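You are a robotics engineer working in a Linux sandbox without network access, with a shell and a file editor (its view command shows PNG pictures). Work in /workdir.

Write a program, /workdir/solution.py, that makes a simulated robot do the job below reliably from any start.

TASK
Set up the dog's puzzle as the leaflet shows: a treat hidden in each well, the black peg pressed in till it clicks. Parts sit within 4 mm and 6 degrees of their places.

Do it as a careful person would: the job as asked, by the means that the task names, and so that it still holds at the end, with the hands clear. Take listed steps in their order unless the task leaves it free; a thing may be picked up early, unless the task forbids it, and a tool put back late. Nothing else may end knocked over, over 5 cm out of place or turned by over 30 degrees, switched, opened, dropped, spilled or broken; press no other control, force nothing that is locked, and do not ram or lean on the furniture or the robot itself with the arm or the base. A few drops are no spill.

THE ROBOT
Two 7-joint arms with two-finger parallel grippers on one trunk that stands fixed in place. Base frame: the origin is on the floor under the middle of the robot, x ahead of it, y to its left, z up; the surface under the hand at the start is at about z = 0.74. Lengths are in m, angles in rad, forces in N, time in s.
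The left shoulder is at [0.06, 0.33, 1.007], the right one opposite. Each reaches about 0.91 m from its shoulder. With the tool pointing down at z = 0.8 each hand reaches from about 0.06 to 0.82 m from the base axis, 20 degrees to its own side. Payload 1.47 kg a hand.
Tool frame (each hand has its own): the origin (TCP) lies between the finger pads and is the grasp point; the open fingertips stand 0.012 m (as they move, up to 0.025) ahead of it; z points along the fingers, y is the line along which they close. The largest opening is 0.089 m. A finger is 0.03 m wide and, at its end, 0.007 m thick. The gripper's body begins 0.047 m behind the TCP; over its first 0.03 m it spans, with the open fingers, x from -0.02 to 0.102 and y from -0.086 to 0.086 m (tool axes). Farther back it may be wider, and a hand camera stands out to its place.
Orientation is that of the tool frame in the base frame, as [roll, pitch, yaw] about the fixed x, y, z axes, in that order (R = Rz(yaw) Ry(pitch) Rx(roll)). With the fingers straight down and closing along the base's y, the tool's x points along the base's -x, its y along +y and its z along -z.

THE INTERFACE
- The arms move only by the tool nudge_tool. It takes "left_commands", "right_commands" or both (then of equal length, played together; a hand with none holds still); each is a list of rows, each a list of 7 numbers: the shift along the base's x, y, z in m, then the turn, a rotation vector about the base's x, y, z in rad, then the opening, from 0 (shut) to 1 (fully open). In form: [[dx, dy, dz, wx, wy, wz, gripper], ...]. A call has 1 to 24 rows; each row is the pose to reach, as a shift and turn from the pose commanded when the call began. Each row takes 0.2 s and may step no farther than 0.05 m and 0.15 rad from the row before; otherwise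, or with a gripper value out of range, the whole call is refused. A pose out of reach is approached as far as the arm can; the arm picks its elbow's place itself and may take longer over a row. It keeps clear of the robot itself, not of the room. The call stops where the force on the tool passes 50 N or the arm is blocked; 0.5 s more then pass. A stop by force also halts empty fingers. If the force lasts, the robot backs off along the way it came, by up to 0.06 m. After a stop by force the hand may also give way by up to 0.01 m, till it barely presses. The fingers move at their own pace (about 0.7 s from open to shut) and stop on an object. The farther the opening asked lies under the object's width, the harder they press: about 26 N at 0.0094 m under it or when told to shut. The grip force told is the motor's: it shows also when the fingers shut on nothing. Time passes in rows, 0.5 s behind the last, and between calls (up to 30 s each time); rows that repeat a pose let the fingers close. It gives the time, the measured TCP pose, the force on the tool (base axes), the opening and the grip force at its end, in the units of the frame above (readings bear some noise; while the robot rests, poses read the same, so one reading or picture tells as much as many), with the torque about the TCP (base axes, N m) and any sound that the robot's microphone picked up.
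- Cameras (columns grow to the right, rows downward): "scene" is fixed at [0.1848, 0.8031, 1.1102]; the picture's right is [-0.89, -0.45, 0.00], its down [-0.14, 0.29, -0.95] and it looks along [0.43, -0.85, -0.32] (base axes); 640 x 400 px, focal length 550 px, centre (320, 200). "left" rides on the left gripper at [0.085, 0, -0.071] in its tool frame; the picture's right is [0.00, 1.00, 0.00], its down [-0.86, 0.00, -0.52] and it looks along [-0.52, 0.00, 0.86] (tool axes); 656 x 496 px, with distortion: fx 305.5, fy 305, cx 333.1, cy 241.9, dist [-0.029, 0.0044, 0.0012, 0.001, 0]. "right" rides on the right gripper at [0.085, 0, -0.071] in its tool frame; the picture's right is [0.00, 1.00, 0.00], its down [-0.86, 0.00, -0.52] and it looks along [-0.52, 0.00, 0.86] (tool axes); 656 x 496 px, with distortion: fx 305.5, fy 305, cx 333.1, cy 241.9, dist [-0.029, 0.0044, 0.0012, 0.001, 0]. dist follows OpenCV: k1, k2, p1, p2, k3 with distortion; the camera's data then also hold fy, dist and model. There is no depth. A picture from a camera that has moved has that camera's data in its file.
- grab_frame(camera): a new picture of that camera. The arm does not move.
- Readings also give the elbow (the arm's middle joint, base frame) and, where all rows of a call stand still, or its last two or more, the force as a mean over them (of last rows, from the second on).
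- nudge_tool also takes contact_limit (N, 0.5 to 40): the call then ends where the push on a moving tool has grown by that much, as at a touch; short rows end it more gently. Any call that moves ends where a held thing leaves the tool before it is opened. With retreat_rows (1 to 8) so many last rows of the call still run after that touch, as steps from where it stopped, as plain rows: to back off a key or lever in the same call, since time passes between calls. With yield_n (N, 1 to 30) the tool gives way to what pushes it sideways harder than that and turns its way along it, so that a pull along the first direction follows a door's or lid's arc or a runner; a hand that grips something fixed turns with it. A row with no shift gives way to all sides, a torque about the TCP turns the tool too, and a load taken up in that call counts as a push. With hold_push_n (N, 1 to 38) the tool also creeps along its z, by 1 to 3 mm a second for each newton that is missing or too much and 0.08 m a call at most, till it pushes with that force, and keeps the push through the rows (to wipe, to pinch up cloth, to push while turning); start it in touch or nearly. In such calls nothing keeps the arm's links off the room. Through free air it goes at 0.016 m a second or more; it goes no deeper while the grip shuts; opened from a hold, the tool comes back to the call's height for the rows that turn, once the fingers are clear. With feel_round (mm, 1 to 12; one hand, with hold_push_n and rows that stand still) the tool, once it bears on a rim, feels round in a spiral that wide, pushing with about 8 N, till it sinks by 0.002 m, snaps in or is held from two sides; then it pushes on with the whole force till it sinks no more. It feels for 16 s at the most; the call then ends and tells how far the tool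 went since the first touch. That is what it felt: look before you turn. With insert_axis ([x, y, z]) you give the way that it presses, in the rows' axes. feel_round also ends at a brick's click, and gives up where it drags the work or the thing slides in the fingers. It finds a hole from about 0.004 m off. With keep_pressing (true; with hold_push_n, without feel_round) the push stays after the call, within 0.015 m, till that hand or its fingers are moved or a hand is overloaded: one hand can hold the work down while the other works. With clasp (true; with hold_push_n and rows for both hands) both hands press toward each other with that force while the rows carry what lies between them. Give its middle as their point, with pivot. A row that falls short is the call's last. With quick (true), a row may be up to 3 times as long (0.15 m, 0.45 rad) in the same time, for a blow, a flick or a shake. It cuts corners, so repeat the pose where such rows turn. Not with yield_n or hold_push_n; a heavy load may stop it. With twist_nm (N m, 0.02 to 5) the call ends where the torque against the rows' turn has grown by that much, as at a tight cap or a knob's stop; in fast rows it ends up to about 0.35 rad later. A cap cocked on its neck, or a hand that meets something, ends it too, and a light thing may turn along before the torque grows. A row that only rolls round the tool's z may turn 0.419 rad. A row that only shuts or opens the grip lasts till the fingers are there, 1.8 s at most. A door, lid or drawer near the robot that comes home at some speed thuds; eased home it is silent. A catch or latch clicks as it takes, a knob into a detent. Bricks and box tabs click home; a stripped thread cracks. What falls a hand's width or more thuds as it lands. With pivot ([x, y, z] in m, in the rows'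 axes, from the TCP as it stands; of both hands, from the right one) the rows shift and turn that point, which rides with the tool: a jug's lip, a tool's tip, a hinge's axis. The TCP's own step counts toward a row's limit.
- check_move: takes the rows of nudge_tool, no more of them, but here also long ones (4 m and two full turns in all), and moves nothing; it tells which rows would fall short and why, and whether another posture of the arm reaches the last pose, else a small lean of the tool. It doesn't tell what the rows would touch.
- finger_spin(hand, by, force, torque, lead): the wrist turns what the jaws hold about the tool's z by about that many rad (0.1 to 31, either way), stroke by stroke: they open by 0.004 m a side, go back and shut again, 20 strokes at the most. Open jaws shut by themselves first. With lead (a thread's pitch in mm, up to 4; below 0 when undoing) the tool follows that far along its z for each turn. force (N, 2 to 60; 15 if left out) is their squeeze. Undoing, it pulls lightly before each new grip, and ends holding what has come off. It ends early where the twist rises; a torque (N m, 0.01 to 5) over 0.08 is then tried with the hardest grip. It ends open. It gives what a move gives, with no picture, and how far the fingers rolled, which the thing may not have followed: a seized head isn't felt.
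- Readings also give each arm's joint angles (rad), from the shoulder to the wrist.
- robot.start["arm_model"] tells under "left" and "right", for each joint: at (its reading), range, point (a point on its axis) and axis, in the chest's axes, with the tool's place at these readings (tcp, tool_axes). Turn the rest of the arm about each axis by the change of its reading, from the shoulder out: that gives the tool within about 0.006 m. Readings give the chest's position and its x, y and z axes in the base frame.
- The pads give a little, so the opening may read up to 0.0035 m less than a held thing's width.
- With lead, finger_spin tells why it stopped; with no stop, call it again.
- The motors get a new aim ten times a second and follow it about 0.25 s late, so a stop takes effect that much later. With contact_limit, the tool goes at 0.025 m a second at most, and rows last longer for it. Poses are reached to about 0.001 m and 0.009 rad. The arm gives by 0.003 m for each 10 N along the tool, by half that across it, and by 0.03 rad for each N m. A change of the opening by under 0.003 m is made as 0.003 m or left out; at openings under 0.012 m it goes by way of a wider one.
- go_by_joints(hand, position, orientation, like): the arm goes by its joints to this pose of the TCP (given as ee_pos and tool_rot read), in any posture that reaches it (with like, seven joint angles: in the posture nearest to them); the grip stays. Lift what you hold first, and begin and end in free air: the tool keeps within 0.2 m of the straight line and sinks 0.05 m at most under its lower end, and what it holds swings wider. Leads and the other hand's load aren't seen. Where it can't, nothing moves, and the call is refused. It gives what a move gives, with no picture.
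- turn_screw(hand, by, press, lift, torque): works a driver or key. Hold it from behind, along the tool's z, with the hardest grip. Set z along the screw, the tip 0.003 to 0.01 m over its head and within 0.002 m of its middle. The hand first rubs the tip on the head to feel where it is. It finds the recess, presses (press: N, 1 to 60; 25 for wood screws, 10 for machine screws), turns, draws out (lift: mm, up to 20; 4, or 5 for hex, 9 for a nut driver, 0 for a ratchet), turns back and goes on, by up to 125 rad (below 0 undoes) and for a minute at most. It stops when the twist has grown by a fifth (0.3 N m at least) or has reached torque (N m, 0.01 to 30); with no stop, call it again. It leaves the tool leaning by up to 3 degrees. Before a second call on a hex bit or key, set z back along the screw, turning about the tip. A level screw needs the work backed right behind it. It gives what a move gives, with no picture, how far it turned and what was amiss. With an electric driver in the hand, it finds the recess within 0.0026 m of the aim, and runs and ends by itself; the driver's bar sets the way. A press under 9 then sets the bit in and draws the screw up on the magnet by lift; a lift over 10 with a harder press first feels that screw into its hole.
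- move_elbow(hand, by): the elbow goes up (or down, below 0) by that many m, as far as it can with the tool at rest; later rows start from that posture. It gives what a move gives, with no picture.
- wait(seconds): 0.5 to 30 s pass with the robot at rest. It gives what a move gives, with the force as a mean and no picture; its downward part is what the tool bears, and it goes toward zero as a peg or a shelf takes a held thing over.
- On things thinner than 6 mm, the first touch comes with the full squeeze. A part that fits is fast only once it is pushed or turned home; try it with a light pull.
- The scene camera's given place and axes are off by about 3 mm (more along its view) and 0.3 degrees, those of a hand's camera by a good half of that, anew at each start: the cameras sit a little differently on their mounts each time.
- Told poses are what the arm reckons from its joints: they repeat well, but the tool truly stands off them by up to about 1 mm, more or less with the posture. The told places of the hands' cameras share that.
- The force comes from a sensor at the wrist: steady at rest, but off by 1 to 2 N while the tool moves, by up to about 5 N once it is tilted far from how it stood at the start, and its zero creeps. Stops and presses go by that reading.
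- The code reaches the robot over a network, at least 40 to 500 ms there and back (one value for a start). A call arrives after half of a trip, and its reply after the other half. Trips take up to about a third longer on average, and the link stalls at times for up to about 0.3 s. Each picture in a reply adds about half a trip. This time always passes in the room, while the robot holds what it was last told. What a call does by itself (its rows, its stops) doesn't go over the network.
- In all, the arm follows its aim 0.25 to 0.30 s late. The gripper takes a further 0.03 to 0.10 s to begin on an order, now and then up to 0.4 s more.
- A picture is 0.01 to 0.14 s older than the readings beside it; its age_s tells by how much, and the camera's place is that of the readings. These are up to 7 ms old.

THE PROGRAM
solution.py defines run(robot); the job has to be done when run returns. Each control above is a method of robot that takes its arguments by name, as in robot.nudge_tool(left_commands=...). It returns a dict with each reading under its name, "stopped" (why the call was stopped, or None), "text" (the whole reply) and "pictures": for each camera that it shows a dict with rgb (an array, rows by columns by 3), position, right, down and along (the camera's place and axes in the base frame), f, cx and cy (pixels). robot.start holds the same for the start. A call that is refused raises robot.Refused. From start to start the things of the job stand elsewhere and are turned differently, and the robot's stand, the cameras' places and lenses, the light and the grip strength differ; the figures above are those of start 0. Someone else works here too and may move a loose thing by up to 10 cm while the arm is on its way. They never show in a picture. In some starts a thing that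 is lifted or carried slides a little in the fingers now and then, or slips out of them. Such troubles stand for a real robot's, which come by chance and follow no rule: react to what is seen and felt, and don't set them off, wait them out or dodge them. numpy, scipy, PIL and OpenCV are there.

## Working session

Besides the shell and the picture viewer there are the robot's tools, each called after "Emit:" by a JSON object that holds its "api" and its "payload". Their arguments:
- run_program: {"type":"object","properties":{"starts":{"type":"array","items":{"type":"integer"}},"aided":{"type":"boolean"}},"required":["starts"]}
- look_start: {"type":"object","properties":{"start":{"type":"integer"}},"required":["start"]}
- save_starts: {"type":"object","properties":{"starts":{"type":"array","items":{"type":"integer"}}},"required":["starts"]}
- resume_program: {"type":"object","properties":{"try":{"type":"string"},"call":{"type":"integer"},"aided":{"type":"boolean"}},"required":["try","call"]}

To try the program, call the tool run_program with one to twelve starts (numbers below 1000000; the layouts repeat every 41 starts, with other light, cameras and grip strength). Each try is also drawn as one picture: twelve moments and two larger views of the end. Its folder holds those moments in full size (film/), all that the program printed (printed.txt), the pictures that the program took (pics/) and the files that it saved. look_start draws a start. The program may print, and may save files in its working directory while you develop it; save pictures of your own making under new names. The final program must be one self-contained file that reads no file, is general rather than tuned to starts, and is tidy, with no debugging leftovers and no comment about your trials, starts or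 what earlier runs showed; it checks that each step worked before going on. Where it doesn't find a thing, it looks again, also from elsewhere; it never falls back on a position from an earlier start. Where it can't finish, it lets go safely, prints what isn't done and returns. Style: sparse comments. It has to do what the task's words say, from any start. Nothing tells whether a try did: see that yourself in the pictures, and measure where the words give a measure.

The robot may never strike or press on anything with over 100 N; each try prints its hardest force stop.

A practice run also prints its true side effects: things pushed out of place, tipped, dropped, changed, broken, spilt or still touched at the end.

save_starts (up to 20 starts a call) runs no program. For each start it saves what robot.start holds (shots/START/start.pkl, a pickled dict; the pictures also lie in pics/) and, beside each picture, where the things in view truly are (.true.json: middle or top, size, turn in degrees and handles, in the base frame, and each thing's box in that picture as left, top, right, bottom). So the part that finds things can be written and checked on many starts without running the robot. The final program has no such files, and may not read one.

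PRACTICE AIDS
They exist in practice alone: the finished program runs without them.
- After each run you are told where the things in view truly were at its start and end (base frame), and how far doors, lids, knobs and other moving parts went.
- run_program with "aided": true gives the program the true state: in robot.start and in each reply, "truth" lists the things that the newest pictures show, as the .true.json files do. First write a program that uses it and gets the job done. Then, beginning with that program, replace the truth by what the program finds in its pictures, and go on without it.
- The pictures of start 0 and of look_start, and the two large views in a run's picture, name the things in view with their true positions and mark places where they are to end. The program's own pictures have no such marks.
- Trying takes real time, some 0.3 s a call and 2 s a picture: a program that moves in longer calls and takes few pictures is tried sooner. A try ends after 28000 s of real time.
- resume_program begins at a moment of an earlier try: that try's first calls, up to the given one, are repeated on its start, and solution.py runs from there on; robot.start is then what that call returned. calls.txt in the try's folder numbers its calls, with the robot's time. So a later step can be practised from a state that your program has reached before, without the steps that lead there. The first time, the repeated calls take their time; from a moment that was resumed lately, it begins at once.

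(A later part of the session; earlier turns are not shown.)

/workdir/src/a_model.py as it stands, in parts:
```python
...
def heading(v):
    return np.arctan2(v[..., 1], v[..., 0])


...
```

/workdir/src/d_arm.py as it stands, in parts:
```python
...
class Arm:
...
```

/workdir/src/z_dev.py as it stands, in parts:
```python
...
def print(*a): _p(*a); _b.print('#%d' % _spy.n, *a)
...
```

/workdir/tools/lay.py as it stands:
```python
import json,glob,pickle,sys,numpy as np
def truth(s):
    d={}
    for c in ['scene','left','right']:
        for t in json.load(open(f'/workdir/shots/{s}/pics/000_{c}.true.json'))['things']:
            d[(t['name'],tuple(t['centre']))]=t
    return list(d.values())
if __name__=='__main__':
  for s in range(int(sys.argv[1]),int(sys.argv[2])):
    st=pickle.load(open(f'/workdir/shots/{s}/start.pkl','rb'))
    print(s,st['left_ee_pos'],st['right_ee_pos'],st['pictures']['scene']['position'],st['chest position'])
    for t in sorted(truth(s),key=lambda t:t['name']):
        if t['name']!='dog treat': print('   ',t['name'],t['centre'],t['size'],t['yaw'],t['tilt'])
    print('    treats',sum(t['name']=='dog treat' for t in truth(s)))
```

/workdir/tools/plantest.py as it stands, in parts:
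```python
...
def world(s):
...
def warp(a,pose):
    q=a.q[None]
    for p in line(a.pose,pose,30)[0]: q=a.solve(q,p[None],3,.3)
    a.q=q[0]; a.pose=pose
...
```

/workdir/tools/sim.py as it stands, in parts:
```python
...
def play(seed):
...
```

```bash
cd /workdir; cat src/b_vision.py src/c_search.py; cat tools/ed.py tools/runs.py tools/show.py tools/plantest.py
```

```text
# ---------------------------------------------------------------- pictures

def ramp(x, middle, width):
    return np.clip((x - middle) / width + 0.5, 0, 1)


class View:
    """An undistorted hand-camera picture with the table's grey scaled to 1."""

    def __init__(self, picture, tool, opening, mount, grey):
        self.K = np.array([[picture["f"], 0, picture["cx"]],
                           [0, picture.get("fy", picture["f"]), picture["cy"]], [0, 0, 1]])
        rgb = cv2.undistort(picture["rgb"].astype(np.float32), self.K, np.array(picture.get("dist", [0.0] * 5)))
        self.size = rgb.shape[:2]
        self.tool, self.told = tool, frame(picture["position"])
        self.told[:3, :3] = np.array([picture["right"], picture["down"], picture["along"]]).T
        self.remount(mount)
        self.hand = self.mask([apply(tool, piece) for piece in finger_pieces(opening)], 4)
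        self.hand[-int(0.1 * self.size[0]):] = True
        self.grey = self.table_grey(rgb) if grey is None else grey
        self.rgb = cv2.GaussianBlur(rgb / self.grey.astype(np.float32), (0, 0), 0.9)
        self.hsv = cv2.cvtColor(self.rgb, cv2.COLOR_RGB2HSV)
        self.wood, self.maps = np.zeros(self.size, bool), {}

    def remount(self, mount):
        self.T = self.told @ frame(mount[:3], mount[3:])
        self.inv = inverse(self.T)

    def table_grey(self, rgb):
        uv = np.mgrid[4:self.size[1]:6, 4:self.size[0]:6].reshape(2, -1).T
        P = self.on_plane(uv, TABLE_Z)
        uv = uv[(abs(P[:, 0] - 0.53) < 0.3) & (abs(P[:, 1]) < 0.53) & ~self.hand[uv[:, 1], uv[:, 0]]]
        seen = rgb[uv[:, 1], uv[:, 0]]
        return np.median(seen[np.ptp(seen, axis=1) < 0.3 * seen.max(1)], axis=0)

    def project(self, P, inv=None):
        Q = apply(self.inv if inv is None else inv, P) @ self.K.T
        return Q[..., :2] / np.maximum(Q[..., 2:], 1e-3)

    def rays(self, uv):
        return (np.c_[np.atleast_2d(uv), np.ones(len(np.atleast_2d(uv)))] @ inverse(self.K).T) @ self.T[:3, :3].T

    def on_plane(self, uv, z):
        d = self.rays(uv)
        return self.T[:3, 3] + d * (z - self.T[2, 3]) / np.minimum(d[:, 2:], -1e-3)

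    def hull(self, piece):
        piece = piece[apply(self.inv, piece)[:, 2] > 0.015]
        if len(piece) < 3:
            return piece[:0], np.zeros((0, 2))
        uv = self.project(piece)
        order = cv2.convexHull(uv.astype(np.float32), returnPoints=False).ravel()
        return piece[order], uv[order]

    def mask(self, pieces, grow=0):
        mask = np.zeros(self.size, np.uint8)
        for piece in pieces:
            uv = self.hull(piece)[1]
            if len(uv) > 2:
                corners = np.round(uv * 8).astype(np.int32)
                cv2.fillConvexPoly(mask, corners, 1, cv2.LINE_8, 3)
                if grow:
                    cv2.polylines(mask, [corners], True, 1, 2 * grow, cv2.LINE_8, 3)
        return mask.astype(bool)

    def colour(self, name):
        if name not in self.maps:
            h, s, v = cv2.split(self.hsv)
            if name == "black":         # against the board, only its lack of colour tells it from shadow
                self.maps[name] = np.where(self.wood, ramp(-s * v / (v + 0.1), -0.18, 0.12),
                                           ramp(-v, -0.55, 0.6) * ramp(-s * v, -0.14, 0.08))
            elif name == "paper":
                self.maps[name] = ramp(v, 1.25, 0.4) * ramp(-s, -0.2, 0.1)
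            else:
                hue, span, least, most = COLOURS[name]
                if name == "orange":        # gloss pales it, but it stays redder than wood
                    s = np.maximum(s, self.rgb[..., 0] - self.rgb[..., 1] + 0.29)
                self.maps[name] = (ramp(-abs(wrap(h - hue, 360)), -span, 0.5 * span) * ramp(s, least, 0.14)
                                   * ramp(-s, -most, 0.1) * ramp(v, 0.14, 0.1))
        return self.maps[name]

    def sample(self, image, uv):
        flat = np.asarray(uv, np.float32).reshape(-1, uv.shape[-2], 2)
        out = cv2.remap(image.astype(np.float32, copy=False), flat, None, cv2.INTER_LINEAR)
        return out.reshape(uv.shape[:-1] + image.shape[2:])

    def free(self, uv, hidden=None):
        u, v = np.round(uv).astype(int).T
        ok = (u > 3) & (v > 3) & (u < self.size[1] - 4) & (v < self.size[0] - 4)
        ok[ok] = ~(self.hand if hidden is None else hidden)[v[ok], u[ok]]
        return ok

    def outline(self, pieces, spacing):
        """Points on the silhouette of the pieces, and its outward normals in the picture."""
        hulls = [hull for hull in map(self.hull, pieces) if len(hull[0]) > 2]
        sides = []
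        for _, uv in hulls:
            edge = np.roll(uv, -1, 0) - uv
            normal = edge[:, ::-1] * (1, -1) / (norm(edge)[:, None] + 1e-9)
            sides.append((normal, (normal * uv).sum(1)))
        points, normals = [np.zeros((0, 3))], [np.zeros((0, 2))]
        for i, (P, _) in enumerate(hulls):
            edge = np.roll(P, -1, 0) - P
            ends = np.cumsum(norm(edge))
            s = np.arange(spacing / 2, ends[-1], spacing)
            k = np.searchsorted(ends, s)
            Q, n = P[k] + edge[k] * (1 - (ends[k] - s) / norm(edge)[k])[:, None], sides[i][0][k]
            beside = self.project(Q) + 1.5 * n
            keep = np.ones(len(Q), bool)
            for j, (normal, offset) in enumerate(sides):
                if j != i:
                    keep &= (beside @ normal.T - offset).max(1) > 0
            points.append(Q[keep])
            normals.append(n[keep])
        return np.vstack(points), np.vstack(normals)

    def edges(self, thing, T, reach, hidden):
        """Rows of model point, normal, matching picture edge and its strength."""
        found = [np.zeros((0, 8))]
        steps = np.arange(-reach - 3, reach + 4)
        spacing = {"board": 2.5, "leaflet": 5}.get(thing.kind, 0.8) * MM
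        for colour, side, pieces in thing.outlines:
            P, n = self.outline([apply(T, piece) for piece in pieces], spacing)
            uv = self.project(P)
            keep = self.free(uv, hidden)
            P, n, uv = P[keep], n[keep], uv[keep]
            if not len(P):
                continue
            line = uv[:, None] + steps[:, None] * n[:, None]
            inside, rgb = self.sample(self.colour(colour), line), self.sample(self.rgb, line)
            change = rgb[:, 4:-2] - rgb[:, 2:-4]
            slope = norm(change - 0.8 * change.mean(-1, keepdims=True))
            drop = np.maximum(side * (inside[:, :-6] + inside[:, 1:-5] - inside[:, 5:-1] - inside[:, 6:]) / 2, 0)
            if colour == "black":
                bare = self.free(uv, self.wood)
                slope[bare] = np.maximum(change[bare].mean(-1), 0)
                drop[bare] = np.minimum(3 * slope[bare], 1) * ramp(inside[bare, :-6], 0.2, 0.4)
            drop = drop * self.free(line[:, 3:-3].reshape(-1, 2), hidden).reshape(drop.shape)
            score = slope * drop * np.exp(-0.5 * (steps[3:-3] / reach) ** 2)
            rows, k = np.arange(len(P)), np.clip(score.argmax(1), 1, 2 * reach - 1)
            a, b, c = slope[rows, k - 1], slope[rows, k], slope[rows, k + 1]
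            shift = k - reach + np.clip((c - a) / np.maximum(4 * b - 2 * a - 2 * c, 1e-6), -1, 1)
            found.append(np.c_[apply(inverse(T), P), n, uv + shift[:, None] * n, drop[rows, k]])
        return np.vstack(found)

    def misfit(self, edges, T, inv=None):
        return ((self.project(apply(T, edges[:, :3]), inv) - edges[:, 5:7]) * edges[:, 3:5]).sum(1)


def robust_step(residuals, x, spread, weights, scale):
    """Reweighted Gauss-Newton on pixel residuals, with x held near zero by its spread."""
    free = np.flatnonzero(spread)
    r = residuals(x)
    J = np.stack([(residuals(x + 1e-5 * np.eye(len(x))[i]) - r) / 1e-5 for i in free], 1)
    prior, step = 1 / spread[free] ** 2, np.zeros(len(free))
    for _ in range(3):
        w = 0.25 * weights / (1 + ((r + J @ step) / scale) ** 2)
        step = -np.linalg.solve(J.T @ (J * w[:, None]) + np.diag(prior), J.T @ (w * r) + prior * x[free])
    x = x.copy()
    x[free] += step
    return x


FLAT = (0.02, 0.02, 0.0007, 0, 0, 0.5)
LEVEL = (0.02, 0.02, 0.01, 0, 0, 0.5)
LOOSE = (0.02, 0.02, 0.02, 0.5, 0.5, 0.5)


def fit(thing, T, views, spread=FLAT, reaches=(10, 6, 4, 3), others=(), about=None):
    """Refines a pose by its outlines; returns it with the share and count of matching points."""
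    about = frame(apply(T, thing.middle)) if about is None else about
    rest = inverse(about) @ T
    hidden = [view.hand | view.mask(others, 3) for view in views]
    x, spread = np.zeros(6), np.array(spread, float)

    def pose(x):
        return about @ frame(x[:3], x[3:]) @ rest

    def residuals(x):
        return np.concatenate([view.misfit(e, pose(x)) for view, e in zip(views, edges)])

    for reach in reaches:
        edges = [view.edges(thing, pose(x), reach, mask) for view, mask in zip(views, hidden)]
        weights = np.concatenate([e[:, 7] for e in edges])
        if len(weights) < 12:
            return T, 0.0, 0
        x = robust_step(residuals, x, spread, weights, reach / 4)
    good = (abs(residuals(x)) < 1.5) & (weights > 0.25)
    return pose(x), good.mean(), good.sum()


def support(board, T, view, others):
    """The share of matching edges among those that fix the board along, or across, its length."""
    edges = view.edges(board, T, 3, view.hand | view.mask(others, 3))
    misfit = view.misfit(edges, T)
    good = (abs(misfit) < 2) & (edges[:, 7] > 0.2)
    say = [(view.misfit(edges, T @ frame(step)) - misfit) ** 2 for step in MM * np.eye(3)[:2]]
    return min(weight[good].sum() / (weight.sum() + 10) for weight in say)


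def calibrate(board, views):
    """Fits the camera's seat on its mount together with the board; returns the seat and the match."""
    spread = np.array([0.02, 0.02, 0, 0, 0, 0.2, 0.002, 0.002, 0.003, 0.003, 0.003, 0.003])
    x = np.zeros(12)

    def pose(x):
        return levelled(board.T) @ frame(x[:3], x[3:6])

    def residuals(x):
        seat = frame(x[6:9], x[9:])
        return np.concatenate([v.misfit(e, pose(x), inverse(v.told @ seat)) for v, e in zip(views, edges)])

    for reach in (12, 8, 5, 3, 3):
        edges = [view.edges(board, pose(x), reach, view.hand) for view in views]
        weights = np.concatenate([e[:, 7] for e in edges])
        x = robust_step(residuals, x, spread, 0.2 * weights, reach / 4)
        for view in views:
            view.remount(x[6:])
    return x[6:], min(np.mean((abs(v.misfit(e, pose(x))) < 1.5) & (e[:, 7] > 0.25)) if len(e) else 0
                      for v, e in zip(views, edges))


# ---------------------------------------------------------------- finding things

def spot_board(view):
    """The board's likeliest pose by its three coloured rings, as (score, pose)."""
    cell = 0.003
    x, y = np.meshgrid(np.arange(0.15, 0.95, cell), np.arange(-0.6, 0.6, cell), indexing="ij")
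    uv = view.project(np.stack([x, y, 0 * x + TABLE_Z + FLOOR * MM], -1))
    r = np.hypot(*np.mgrid[-15:16, -15:16]) * cell / MM
    ring, around = abs(r - 31) < 3, (abs(r - 22) < 3) | (abs(r - 40) < 3)
    kernel = (ring / ring.sum() - around / around.sum()).astype(np.float32)
    match = {c: cv2.filter2D(view.sample(view.colour(c) * ~view.hand, uv), -1, kernel) for c in ROUND_WELLS}
    best, found = 0.0, None
    for yaw in np.radians(np.arange(0, 360, 2.0)):
        turn = frame(w=UP * yaw)[:2, :2]
        total = sum(np.roll(match[c], -np.round(turn @ at * MM / cell).astype(int), (0, 1))
                    for c, at in ROUND_WELLS.items())
        k = np.unravel_index(total.argmax(), total.shape)
        if total[k] > best:
            best, found = total[k], frame((x[k], y[k], TABLE_Z), UP * yaw)
    return best, found


def spot_leaflet(views):
    """The leaflet's pose from the white rim of its lower half, or None."""
    rim = [(6, y, 0, -1) for y in np.linspace(-195, 195, 14)]
    rim += [(s, 202 * k, k, 0) for s in np.linspace(15, 150, 10) for k in (-1, 1)]
    s, y, sideways, upward = np.array(rim).T
    inner = MM * np.c_[0.5 * s, y, 0.87 * s]
    outer = inner + 22 * MM * np.c_[0.5 * upward, sideways, 0.87 * upward]
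    feet = np.array([(x, y, TABLE_Z) for x in np.arange(0.7, 1.0, 0.007) for y in np.arange(-0.4, 0.4, 0.01)])
    best, found = 8, None
    for yaw in np.radians(np.arange(-21, 22, 3.0)):
        total = np.zeros(len(feet))
        for view in views:
            a, b = (view.project(feet[:, None] + apply(frame(w=UP * yaw), P)) for P in (inner, outer))
            seen = (view.free(a.reshape(-1, 2)) & view.free(b.reshape(-1, 2))).reshape(len(feet), -1)
            paper = view.colour("paper")
            total += (seen * (view.sample(paper, a) - view.sample(paper, b))).sum(1)
        if total.max() > best:
            best, found = total.max(), frame(feet[total.argmax()], UP * yaw)
    return found


def resting(thing, turn):
    """The thing's pose, so turned, on a level surface at z = 0 with its middle over the origin."""
    T = frame(-apply(turn, thing.middle)) @ turn
    T[2, 3] -= apply(T, thing.points)[:, 2].min()
    return T


def leaning(towards, by):
    return frame(w=UP * towards) @ frame(w=(0, by, 0))


def resting_poses(thing, fallen=False):
    around = np.arange(8) * PI / 4
    spins = [frame(w=UP * yaw) for yaw in around[:{"lid": 1, "peg": 1, "slider": 4}.get(thing.kind, 2)]]
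    turns = [leaning(yaw, PEG_LEAN) for yaw in around] if thing.kind == "peg" else list(spins)
    if fallen and thing.kind == "peg":
        turns += spins + [leaning(yaw, 0.5) for yaw in around[::2]]
    elif fallen and thing.kind != "treat":
        turns += [leaning(yaw, TOPPLED_LEAN) @ spin for yaw in around for spin in spins[::2]]
        turns += [leaning(0, PI) @ spin for spin in spins]
    return [resting(thing, turn) for turn in turns]


def overlap(thing, T, view, others=()):
    """How well the thing's silhouette and the patch of its colour there agree, from 0 to 1."""
    shown = ~(view.hand | view.mask(others, 2))
    inside, near = view.mask(thing.solid(T)) & shown, view.mask(thing.solid(T), 5) & shown
    colour = view.colour(thing.colour)
    if inside.sum() < 30:
        return 0.0
    return colour[inside].sum() / (inside.sum() + colour[near & ~inside].sum())


def in_sight(thing, T, view, hidden):
    return view.free(view.project(apply(T, thing.points)), hidden).mean()


def spot(thing, view, others, ground=None):
    """Poses at which the picture shows such a thing, as (score, pose), best first.

    With a height map of the ground, it may also have toppled or lie on the board."""
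    hidden = view.hand | view.mask(others, 3)
    patches = ((view.colour(thing.colour) > 0.5) & ~hidden).astype(np.uint8)
    patches = cv2.morphologyEx(patches, cv2.MORPH_CLOSE, np.ones((3, 3)))
    if ground is not None:
        thin = int(0.008 * view.K[0, 0] / (view.T[2, 3] - TABLE_Z)) | 1
        patches = cv2.morphologyEx(patches, cv2.MORPH_OPEN, cv2.getStructuringElement(cv2.MORPH_ELLIPSE, (thin, thin)))
    _, _, stats, middles = cv2.connectedComponentsWithStats(patches)
    starts = resting_poses(thing, ground is not None)
    height = apply(starts[0], thing.points)[:, 2].mean()
    found = []
    for area, uv in zip(stats[1:, 4], middles[1:]):
        level = TABLE_Z + (DISH_FLOOR * MM if thing.kind == "treat" else 0)
        if ground is not None:
            level = max(level, ground.under(view.on_plane(uv, TABLE_Z + FLOOR * MM + height)[0]))
        at = view.on_plane(uv, level + height)[0]
        there = frame((at[0], at[1], level))
        if area < 25 or not on_table(at):
            continue
        if not 0.35 < area / max(view.mask(thing.solid(there @ starts[0])).sum(), 1) < 2.6:
            continue
        reach = int(np.clip(0.2 * np.sqrt(area), 4, 14))
        spread = FLAT if level < TABLE_Z + 0.01 else (0.02, 0.02, 0.005, 0.15, 0.15, 0.5)
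        score, T = best_fit(thing, [there @ T for T in starts], [view], spread, (reach, reach, 4, 3), others)
        found.append((score * in_sight(thing, T, view, hidden), T))
    return sorted((pair for pair in found if pair[0] > 0.3), key=lambda pair: -pair[0])


def best_fit(thing, starts, views, spread, reaches, others, ground=TABLE_Z):
    """The best of the fits that don't sink into the ground, as (score, pose)."""
    best = (0.0, starts[0])
    for start in starts:
        T, share, _ = fit(thing, start, views, spread, reaches, others)
        if share > max(best[0], 0.2) and apply(T, thing.points)[:, 2].min() > ground - 0.005:
            score = share * np.mean([overlap(thing, T, view, others) for view in views])
            best = max(best, (score, T), key=lambda pair: pair[0])
    return best


def squares(view, T, span):
    """How sharply a treat's top shows at each mm of a plane: scores, yaws and the places in the plane."""
    x, y = np.mgrid[-span[0] - 12:span[0] + 13, -span[1] - 12:span[1] + 13]
    places = MM * np.stack([x, y, 0 * x], -1)
    image = np.log(view.sample(view.rgb, view.project(apply(T, places))) + 0.04)
    u, v = np.mgrid[-12:13, -12:13]
    yaws, sides = np.arange(60) * PI / 30, []
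    for yaw in yaws:
        out, along = u * np.cos(yaw) + v * np.sin(yaw), v * np.cos(yaw) - u * np.sin(yaw)
        inner, outer = (np.maximum(1 - abs(out - d), 0) * (abs(along) < 5.5) for d in (7, 9.8))
        sides.append(norm(cv2.filter2D(image, -1, inner / inner.sum() - outer / outer.sum()))[12:-12, 12:-12])
    weakest = np.array(sides).reshape(4, 15, *sides[0].shape).min(0)
    return weakest.max(0), yaws[weakest.argmax(0)], places[12:-12, 12:-12]


def on_table(p):
    return 0.2 < p[0] < 1.03 and -0.68 < p[1] < 0.6

def sub(path, old, new, count=1):
    path='/workdir/src/'+path
    s=open(path).read(); assert old in s, (path, old[:60]); open(path,'w').write(s.replace(old,new,count))
from vis import *
import pickle
class Run:
    def __init__(s,name):
        s.dir='/workdir/runs/'+name; s.L=pickle.load(open(s.dir+'/looks.pkl','rb'))
        s.files=[f[:-4] for f in sorted(glob.glob(s.dir+'/pics/*.png'),key=lambda f:int(os.path.basename(f).split('_')[0])) if '/000_' not in f]
    def __getitem__(s,k): return s.L[k-1]
    def view(s,k,mount=None):
        l=s[k]; return View(cam.load(s.files[k-1]),l['tool'],l['opening'],l['mount'] if mount is None else mount,l['grey'])
    def thing(s,k,name):
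        kind={'board':'board','peg':'peg','treat':'treat','peg block':'block'}.get(name,name.split()[-1])
        t=Thing(name,kind,{'board':'timber','peg':'black','treat':'brown','block':'brown'}.get(kind,name.split()[0])); t.T=dict(s[k]['things'])[name]; return t
    def truth(s,k,name):
        name={'board':'puzzle board','treat':'dog treat','peg':'locking peg'}.get(name,name)
        return [t for t in s[k]['truth'] if t['name']==name]
def label(im,t):
    cv2.putText(im,str(t),(4,16),0,.55,(0,0,0),3); cv2.putText(im,str(t),(4,16),0,.55,(255,255,255),1); return im
def scene(R,k):
    S=Scene(); d=R[k]['things']
    for t in [S.board,S.leaflet,S.block,*S.parts]: t.T=dict(d).get(t.name)
    for t in S.parts:
        if t.T is not None: S.record(t,t.T)
    return S
def vw(R,k,S):
    v=R.view(k); v.wood=v.mask(S.board.solid()); return v
def err(R,k,t):
    u=R.truth(k,t.name)
    if t.T is None or not u: return None
    u=min(u,key=lambda u:norm(t.centre-u['centre']))
    return '%s lean %.1f true %s'%((t.centre-u['centre'])*1000, np.degrees(lean(t.T)), u['tilt'])
from runs import *
cols=int(sys.argv[1]); zoom=float(sys.argv[2]); size=int(sys.argv[3]); ims=[]
for a in sys.argv[4:]:
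    if '_' in a: R=Run(a); continue
    v=R.view(int(a)); ims.append(label(draw(v,[],((333,275 if zoom>1 else 248),248/zoom),size,False),R.dir[-10:]+' '+a))
sheet(ims,cols)
from vis import *
from lay import truth
import pickle,time
class Fake:
    Refused=RuntimeError
    def __init__(s,st): s.start=st
def world(s):
    J=Job(Fake(pickle.load(open(f'/workdir/shots/{s}/start.pkl','rb'))))
    V=[a.look(J.robot.start) for a in J.arms]
    J.leaflet.T=spot_leaflet(V)
    by={t.name:t for t in [*J.sliders.values(),*J.lids.values(),J.block]}; by['puzzle board']=J.board
    for t in sorted(truth(s),key=lambda t:t['name']=='locking peg'):
        T=frame([*t['centre'][:2],t['foot_top_z'][0]],UP*np.radians(t['yaw']))
        if t['name'] in by: by[t['name']].T=T
        if t['name']=='dog treat': J.treats.append(Thing('treat','treat','brown')); J.treats[-1].T=T
        if t['name']=='locking peg':
            f=[x for v in V for x in spot(J.peg,v,J.board.solid()) if norm(apply(x[1],J.peg.middle)-t['centre'])<.03]
            J.peg.T=f[0][1] if f else frame([*t['centre'][:2],.74])@resting_poses(J.peg)[1]
    J.dish=[t.centre for t in J.treats]
    for a in J.arms: warp(a,np.array([.36,.46*np.sign(a.shoulder[1]),1,0,0,0])); a.parked_q=a.q
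    return J
def warp(a,pose):
    q=a.q[None]
    for p in line(a.pose,pose,30)[0]: q=a.solve(q,p[None],3,.3)
    a.q=q[0]; a.pose=pose
def targets(J):
    B=J.board
    for t,w in zip(sorted(J.treats,key=lambda t:t.T[1,3]),[*CHANNEL_WELLS.values(),*ROUND_WELLS.values()]): yield t,Place(on_board(w,FLOOR-5),B,PI/2),None
    for c,t in J.sliders.items(): yield t,Place(on_board(BAY,FLOOR),B,PI),on_board(CHANNEL_WELLS[c],FLOOR)
    yield J.peg,Place(on_board(PEG_HOLE,FLOOR-12),B),on_board(PEG_HOLE,1)
    for c,t in J.lids.items(): yield t,Place(on_board(ROUND_WELLS[c],FLOOR-7),B),on_board(ROUND_WELLS[c],FLOOR-7)
if __name__=='__main__':
  for s in range(int(sys.argv[1]),int(sys.argv[2])):
    J=world(s); out=[]; t0=time.time()
    for t,pl,end in targets(J):
        c,arm,path,g=J.plan(t,[pl])
        out.append(t.kind[0]+('%s%.1f/%.1f'%(arm.side[0].upper(),c,g[4]) if g is not None else 'XX'))
        if c>6:
            st=J.stages(t,pl); r=J.plan(t,st) if st else [np.inf]
            out.append('(%d %.1f %.1f)'%(len(st),min([x.cost for x in st]+[99]),r[0]))
        if t.kind=='slider':
            t.T=pl.pose(); out.append('>%.1f'%min(J.approaches(a,t,J.heights(t),-J.offset(t,end)[0]*J.board.T[:3,0])[1].min() for a in J.arms))
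        t.T=None if end is None else J.board.T@end
    print(s,' '.join(out),'%.0fs'%(time.time()-t0),flush=True)
```

```bash
cd /workdir; ls runs/013_start10; grep -n "found no way" runs/013_start10/log.txt | head -3; grep -n straighten runs/013_start10/log.txt | head -20; sed -n 1,3p runs/013_start10/calls.txt | cut -c1-300; cat tools/vis.py | head -12
```

```text
calls.txt
film
film.png
log.txt
looks.pkl
pics
printed.txt
solution.py
233:Trying again: the right hand found no way
240:Trying again: the right hand found no way
246:Trying again: the right hand found no way
29:#24 t57 l straighten<view_of {'hand': 'left'} [ 405.7  209.9 1000.6] F [-0.5, 0.3, -0.1] op 88.8/0 
67:#41 t90 l straighten<view_of {'hand': 'left'} [ 490.7 -206.4  844.1] F [-0.2, 0.1, 0.5] op 88.4/0 
172:#118 t248 r straighten<view_of {'hand': 'right'} [445.5 -22.  850.3] F [-0.5, -0.2, 0.5] op 88.8/0 
227:#158 t340 r straighten<view_of {'hand': 'right'} [ 695.1 -435.2  900.8] F [0.1, 0.4, 0.2] op 88.8/0 
230:#161 t346 r straighten<view_of {'hand': 'right'} [ 740.7 -438.3  862.5] F [0.2, 0.6, 0.2] op 88.8/0 
237:#164 t350 r straighten<view_of {'hand': 'right'} [ 753.2 -261.7 1001.3] F [0.6, -0.1, 0.6] op 88.8/0 
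1 5.3 s nudge_tool
2 9.2 s nudge_tool
3 12.0 s nudge_tool
import sys,json,glob,os
sys.path.insert(0,'/workdir/tools')
import cam
exec(compile(''.join(open(f).read() for f in sorted(glob.glob('/workdir/src/[a-y]_*.py'))),'/workdir/solution.py','exec'))
NOM=np.eye(4); NOM[:3,:3]=np.array([[0,1,0],[-.856,0,-.517],[-.517,0,.856]]).T; NOM[:3,3]=[0.0847,0,-0.0702]
def view(path,opening=.0888,grey=None,mount=np.zeros(6)):
    p=cam.load(path); T=frame(p['position']); T[:3,:3]=np.array([p['right'],p['down'],p['along']]).T
    return View(p,T@inverse(NOM),opening,mount,grey)
def draw(v,items=(),crop=None,size=400,hand=True):
    im=np.clip(v.rgb[:,:,::-1]*125,0,255).astype(np.uint8); M=np.array([[1.,0,0],[0,1,0]])
    if crop is not None:
        c,h=crop; s=size/(2*h); M=np.array([[s,0,size/2-s*c[0]],[0,s,size/2-s*c[1]]]); im=cv2.warpAffine(im,M,(size,size),flags=cv2.INTER_CUBIC)
```

```bash
cd /workdir; n=$(grep -n "found no way" runs/013_start10/log.txt | head -1 | cut -d: -f1); sed -n "$((n-16)),$((n+4))p" runs/013_start10/log.txt | cut -c1-230
```

```text
#153 t316 r grip<release  [ 486.2 -154.5  814.1] F [-0.2, 0.4, 0.0] op 27.3/0 
#154 t318 r rise<release  [ 486.4 -155.   874.9] F [-0.2, 0.1, -0.1] op 27.3/0 
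#155 t320 r view_of<shift  [ 477.2 -202.7  850.4] F [-0.2, 0.4, 0.3] op 88.8/0 
#156 LOOK 34 right view_of<shift
    track_board (0.96 818) {0.94} board [ 529.42 -140.03  762.98] yaw 97.6 lean 0.0 | err [ 0.42 -0.03 -0.02] yaw 97.0 tilt 0
    sight True [0.98] purple slider [ 485.24 -154.88  790.35] yaw 97.4 lean 0.2 | err [-0.76 -0.88  1.35] yaw 97.0 tilt 0
    plan None peg cost inf None
    stages []
Trying again: there is no way to bring the peg
#157 t338 r view_of<locate  [ 695.4 -435.   901. ] F [0.1, 0.4, 0.7] op 88.8/0 
#158 t340 r straighten<view_of {'hand': 'right'} [ 695.1 -435.2  900.8] F [0.1, 0.4, 0.2] op 88.8/0 
#159 LOOK 35 right view_of<locate
#160 t344 r view_of<examine  [ 740.7 -438.4  862.1] F [-0.2, 0.2, 0.4] op 88.8/0 
#161 t346 r straighten<view_of {'hand': 'right'} [ 740.7 -438.3  862.5] F [0.2, 0.6, 0.2] op 88.8/0 
#162 LOOK 36 right view_of<examine
    examine FAILED (0.44 61) [0.39]
Trying again: the right hand found no way
    park FAILED (0.44 61) [0.39]
    park FAILED (0.44 61) [0.39]
#163 t348 r view_of<locate  [ 753.3 -261.5 1001.6] F [0.6, 0.3, 0.6] op 88.8/0 
#164 t350 r straighten<view_of {'hand': 'right'} [ 753.2 -261.7 1001.3] F [0.6, -0.1, 0.6] op 88.8/0 
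```

```bash
cd /workdir/tools; cat > t9.py <<'E'
from plantest import *
np.set_printoptions(precision=3,suppress=True,linewidth=200)
J=world(0)
for a in J.arms:
    print(a.side,a.zero,a.range.T,a.axes,a.points,a.tcp,sep='\n'); print('park',a.q, heading(a.pose[:3]-a.shoulder))
    for pose in ([.695,-.435,.9,0,0,0],[.5,0,.85,1,.5,0],[.5,0,.85,-2,.8,0]):
        pose=np.array(pose); pose[1]*=-np.sign(a.shoulder[1]); warp(a,pose); print(pose,a.q,heading(a.pose[:3]-a.shoulder))
E
python t9.py; python sim.py "[10]"
```

```text
left
[ 0.692 -0.265 -0.25   2.08  -0.067  1.318 -2.674]
[[-3.054 -2.025 -3.054 -0.052 -3.054 -1.658 -3.054]
 [ 3.054  2.059  3.054  3.159  3.054  3.107  3.054]]
[[ 0.     0.    -1.   ]
 [ 0.638  0.77   0.   ]
 [ 0.202 -0.167 -0.965]
 [ 0.435  0.898 -0.065]
 [-0.865  0.436  0.249]
 [ 0.451  0.893  0.   ]
 [-0.    -0.     1.   ]]
[[0.06  0.33  1.007]
 [0.06  0.33  1.007]
 [0.001 0.379 1.29 ]
 [0.047 0.357 1.303]
 [0.363 0.204 1.292]
 [0.363 0.204 1.292]
 [0.43  0.17  1.196]]
[0.43  0.17  1.046]
park [-0.41  -0.512  0.001  2.423  0.001  1.23  -0.409] 0.4090667921355827
[0.695 0.435 0.9   0.    0.    0.   ] [-0.165  0.662  0.002  1.301 -0.001  1.179 -0.163] 0.16399945811311178
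[ 0.5  -0.    0.85  1.    0.5   0.  ] [ 0.813  0.49   0.007  1.76  -0.554  1.095  2.13 ] -0.6432465726000978
[ 0.5  -0.    0.85 -2.    0.8   0.  ] [ 0.28   1.034  0.016  1.095 -2.32  -1.278  1.071] -0.6432465726000978
right
[ 1.456 -0.295 -0.896  2.099 -0.241  1.24  -2.48 ]
[[-3.054 -2.025 -3.054 -0.052 -3.054 -1.658 -3.054]
 [ 3.054  2.059  3.054  3.159  3.054  3.107  3.054]]
[[ 0.     0.     1.   ]
 [-0.993  0.115  0.   ]
 [-0.033 -0.289  0.957]
 [-0.535  0.814  0.227]
 [ 0.746  0.581 -0.325]
 [-0.614  0.789  0.001]
 [-0.001  0.001 -1.   ]]
[[ 0.06  -0.33   1.007]
 [ 0.06  -0.33   1.007]
 [ 0.05  -0.415  1.287]
 [ 0.094 -0.388  1.297]
 [ 0.381 -0.189  1.257]
 [ 0.381 -0.189  1.257]
 [ 0.441 -0.142  1.16 ]]
[ 0.44  -0.142  1.01 ]
park [-0.404 -0.512 -0.004  2.423 -0.002  1.23  -0.406] -0.4085056478414519
[ 0.695 -0.435  0.9    0.     0.     0.   ] [-0.165  0.662  0.002  1.301 -0.001  1.179 -0.163] -0.16369292566555405
[0.5  0.   0.85 1.   0.5  0.  ] [ 0.58   0.24   0.089  2.274  0.739  0.207 -1.033] 0.6435374631757892
[ 0.5   0.    0.85 -2.    0.8   0.  ] [ 0.814  1.732 -0.154 -0.052 -0.245  2.529  2.556] 0.6435374631757892
10 tL2.4 tL1.1 tL0.8 tL1.6 sR1.2 sXX sR6.4 sL0.7 sL0.7 sL1.1 sL1.4 sL1.1 sL1.3 sL1.4 n68 cpu18 [(57, 'right', array([-2.97, -2.15,  0.18,  1.49,  2.53,  2.52, -1.46])), (57, 'right', array([-2.96, -2.13,  0.22,  1.46,  2.5 ,  2.52, -1.35]))] ['Trying again: the right hand found no way', 'Trying again: the right hand found no way', 'Trying again: the right hand found no way', 'Not done: green slider, orange slider, purple slider, peg, treats in the ringed wells, blue lid, yellow lid, red lid']
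```

```bash
cd /workdir/tools; cat > t10.py <<'E'
from sim import *
np.set_printoptions(precision=2,suppress=True,linewidth=200)
st=Arm.straighten
def s2(a):
    q=a.q.copy(); st(a)
    if abs(q[2])>.45: print('straighten',a.side,a.pose,q,a.q,file=sys.stderr)
Arm.straighten=s2
print(play(int(sys.argv[1])))
E
python t10.py 10; python t10.py 5
```

```text
10 tL2.4 tL1.1 tL0.8 tL1.6 sR1.2 sXX sR6.4 sL0.7 sL0.7 sL1.1 sL1.4 sL1.1 sL1.3 sL1.4 n68 cpu15 [(57, 'right', array([-2.97, -2.15,  0.18,  1.49,  2.53,  2.52, -1.46])), (57, 'right', array([-2.96, -2.13,  0.22,  1.46,  2.5 ,  2.52, -1.35]))] ['Trying again: the right hand found no way', 'Trying again: the right hand found no way', 'Trying again: the right hand found no way', 'Not done: green slider, orange slider, purple slider, peg, treats in the ringed wells, blue lid, yellow lid, red lid']
5  n6 cpu4 [(6, 'right', array([-2.38, -2.17,  0.27,  1.76,  2.32,  2.9 , -0.59])), (6, 'right', array([-2.38, -2.16,  0.28,  1.76,  2.31,  2.89, -0.6 ]))] ['Trying again: the right hand found no way', 'Trying again: the right hand found no way', 'Trying again: the right hand found no way', 'Not done: treats in the channel, green slider, orange slider, purple slider, peg, treats in the ringed wells, blue lid, yellow lid, red lid']straighten right [ 0.36 -0.46  1.    1.5   0.   -0.  ] [-2.46  0.84  2.32  2.38 -0.58  1.43 -1.35] [-2.46  0.84  2.32  2.38 -0.58  1.43 -1.35]
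straighten right [ 0.5  -0.18  0.99  0.89  0.4  -0.  ] [-2.08  0.35  2.39  2.34 -0.03  0.72 -0.57] [-2.08  0.35  2.39  2.34 -0.03  0.72 -0.57]
straighten right [ 0.51 -0.1   0.9  -1.11  0.4  -0.  ] [-2.04 -0.26  2.64  1.97 -0.32  1.03  1.9 ] [-2.04 -0.26  2.64  1.97 -0.32  1.03  1.9 ]
straighten right [ 0.54 -0.14  0.91  0.09 -0.   -0.  ] [-2.38 -0.23  2.73  1.94  0.11  0.99  0.22] [-2.38 -0.23  2.73  1.94  0.11  0.99  0.22]
straighten right [ 0.49 -0.17  0.9   0.69  0.4  -0.  ] [-2.34  0.16  2.66  2.53  0.18  0.38 -0.53] [-2.34  0.16  2.66  2.53  0.18  0.38 -0.53]
straighten right [ 0.53 -0.19  0.9   1.59  0.4  -0.  ] [-2.3  -0.15  2.42  2.13  0.63  0.95 -1.84] [-2.3  -0.15  2.42  2.13  0.63  0.95 -1.84]
straighten right [ 0.36 -0.46  1.    1.5   0.   -0.  ] [-2.64  0.72  2.42  2.4  -0.46  1.35 -1.47] [-2.64  0.72  2.42  2.4  -0.46  1.35 -1.47]
straighten left [ 0.41  0.21  1.    0.23  0.4  -0.  ] [ 1.07 -0.71 -0.5   2.57 -0.73  1.05  1.17] [ 0.5  -0.62 -0.04  2.6  -0.36  0.88  0.88]
straighten left [ 0.51 -0.16  0.84 -1.89  0.4   0.  ] [ 0.33  0.74  0.52  1.54  0.04  0.78 -1.21] [ 0.72  0.67  0.01  1.52  0.49  0.85 -1.47]
straighten left [ 0.36  0.46  1.   -1.   -0.   -0.  ] [ 0.31 -0.63 -0.58  2.41 -0.34  1.3  -1.08] [-0.38 -0.51 -0.03  2.42 -0.01  1.23 -1.4 ]
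straighten right [ 0.59 -0.42  0.9   0.37  0.4  -0.  ] [-2.4  -0.25  2.14  2.17  0.77  0.63 -1.16] [-2.4  -0.25  2.14  2.17  0.77  0.63 -1.16]
straighten right [ 0.63 -0.43  0.87 -1.73 -0.25  0.  ] [-2.59 -0.83  2.03  1.62  1.    1.35  0.93] [-2.59 -0.83  2.03  1.62  1.    1.35  0.93]
straighten right [ 0.65 -0.39  0.87  1.17 -0.25 -0.  ] [-2.55 -0.73  2.33  1.55  0.29  1.14 -1.39] [-2.99 -2.18  0.14  1.52  2.54  2.52 -1.57]
straighten right [ 0.36 -0.46  1.    1.5   0.   -0.  ] [ 0.62 -0.79 -0.78  2.39 -0.53  1.4  -1.4 ] [-0.35 -0.51 -0.05  2.42 -0.03  1.23 -1.88]
straighten right [ 0.42 -0.11  0.9  -0.76  0.4  -0.  ] [-0.79 -0.88  1.4   2.38  0.6   0.93  0.96] [-0.79 -0.88  1.4   2.38  0.6   0.93  0.96]
straighten right [ 0.49 -0.12  0.9   0.44 -0.25 -0.  ] [-1.81 -0.51  2.09  1.81  0.41  1.35 -0.31] [-2.38 -2.17  0.27  1.76  2.32  2.9  -0.59]
```

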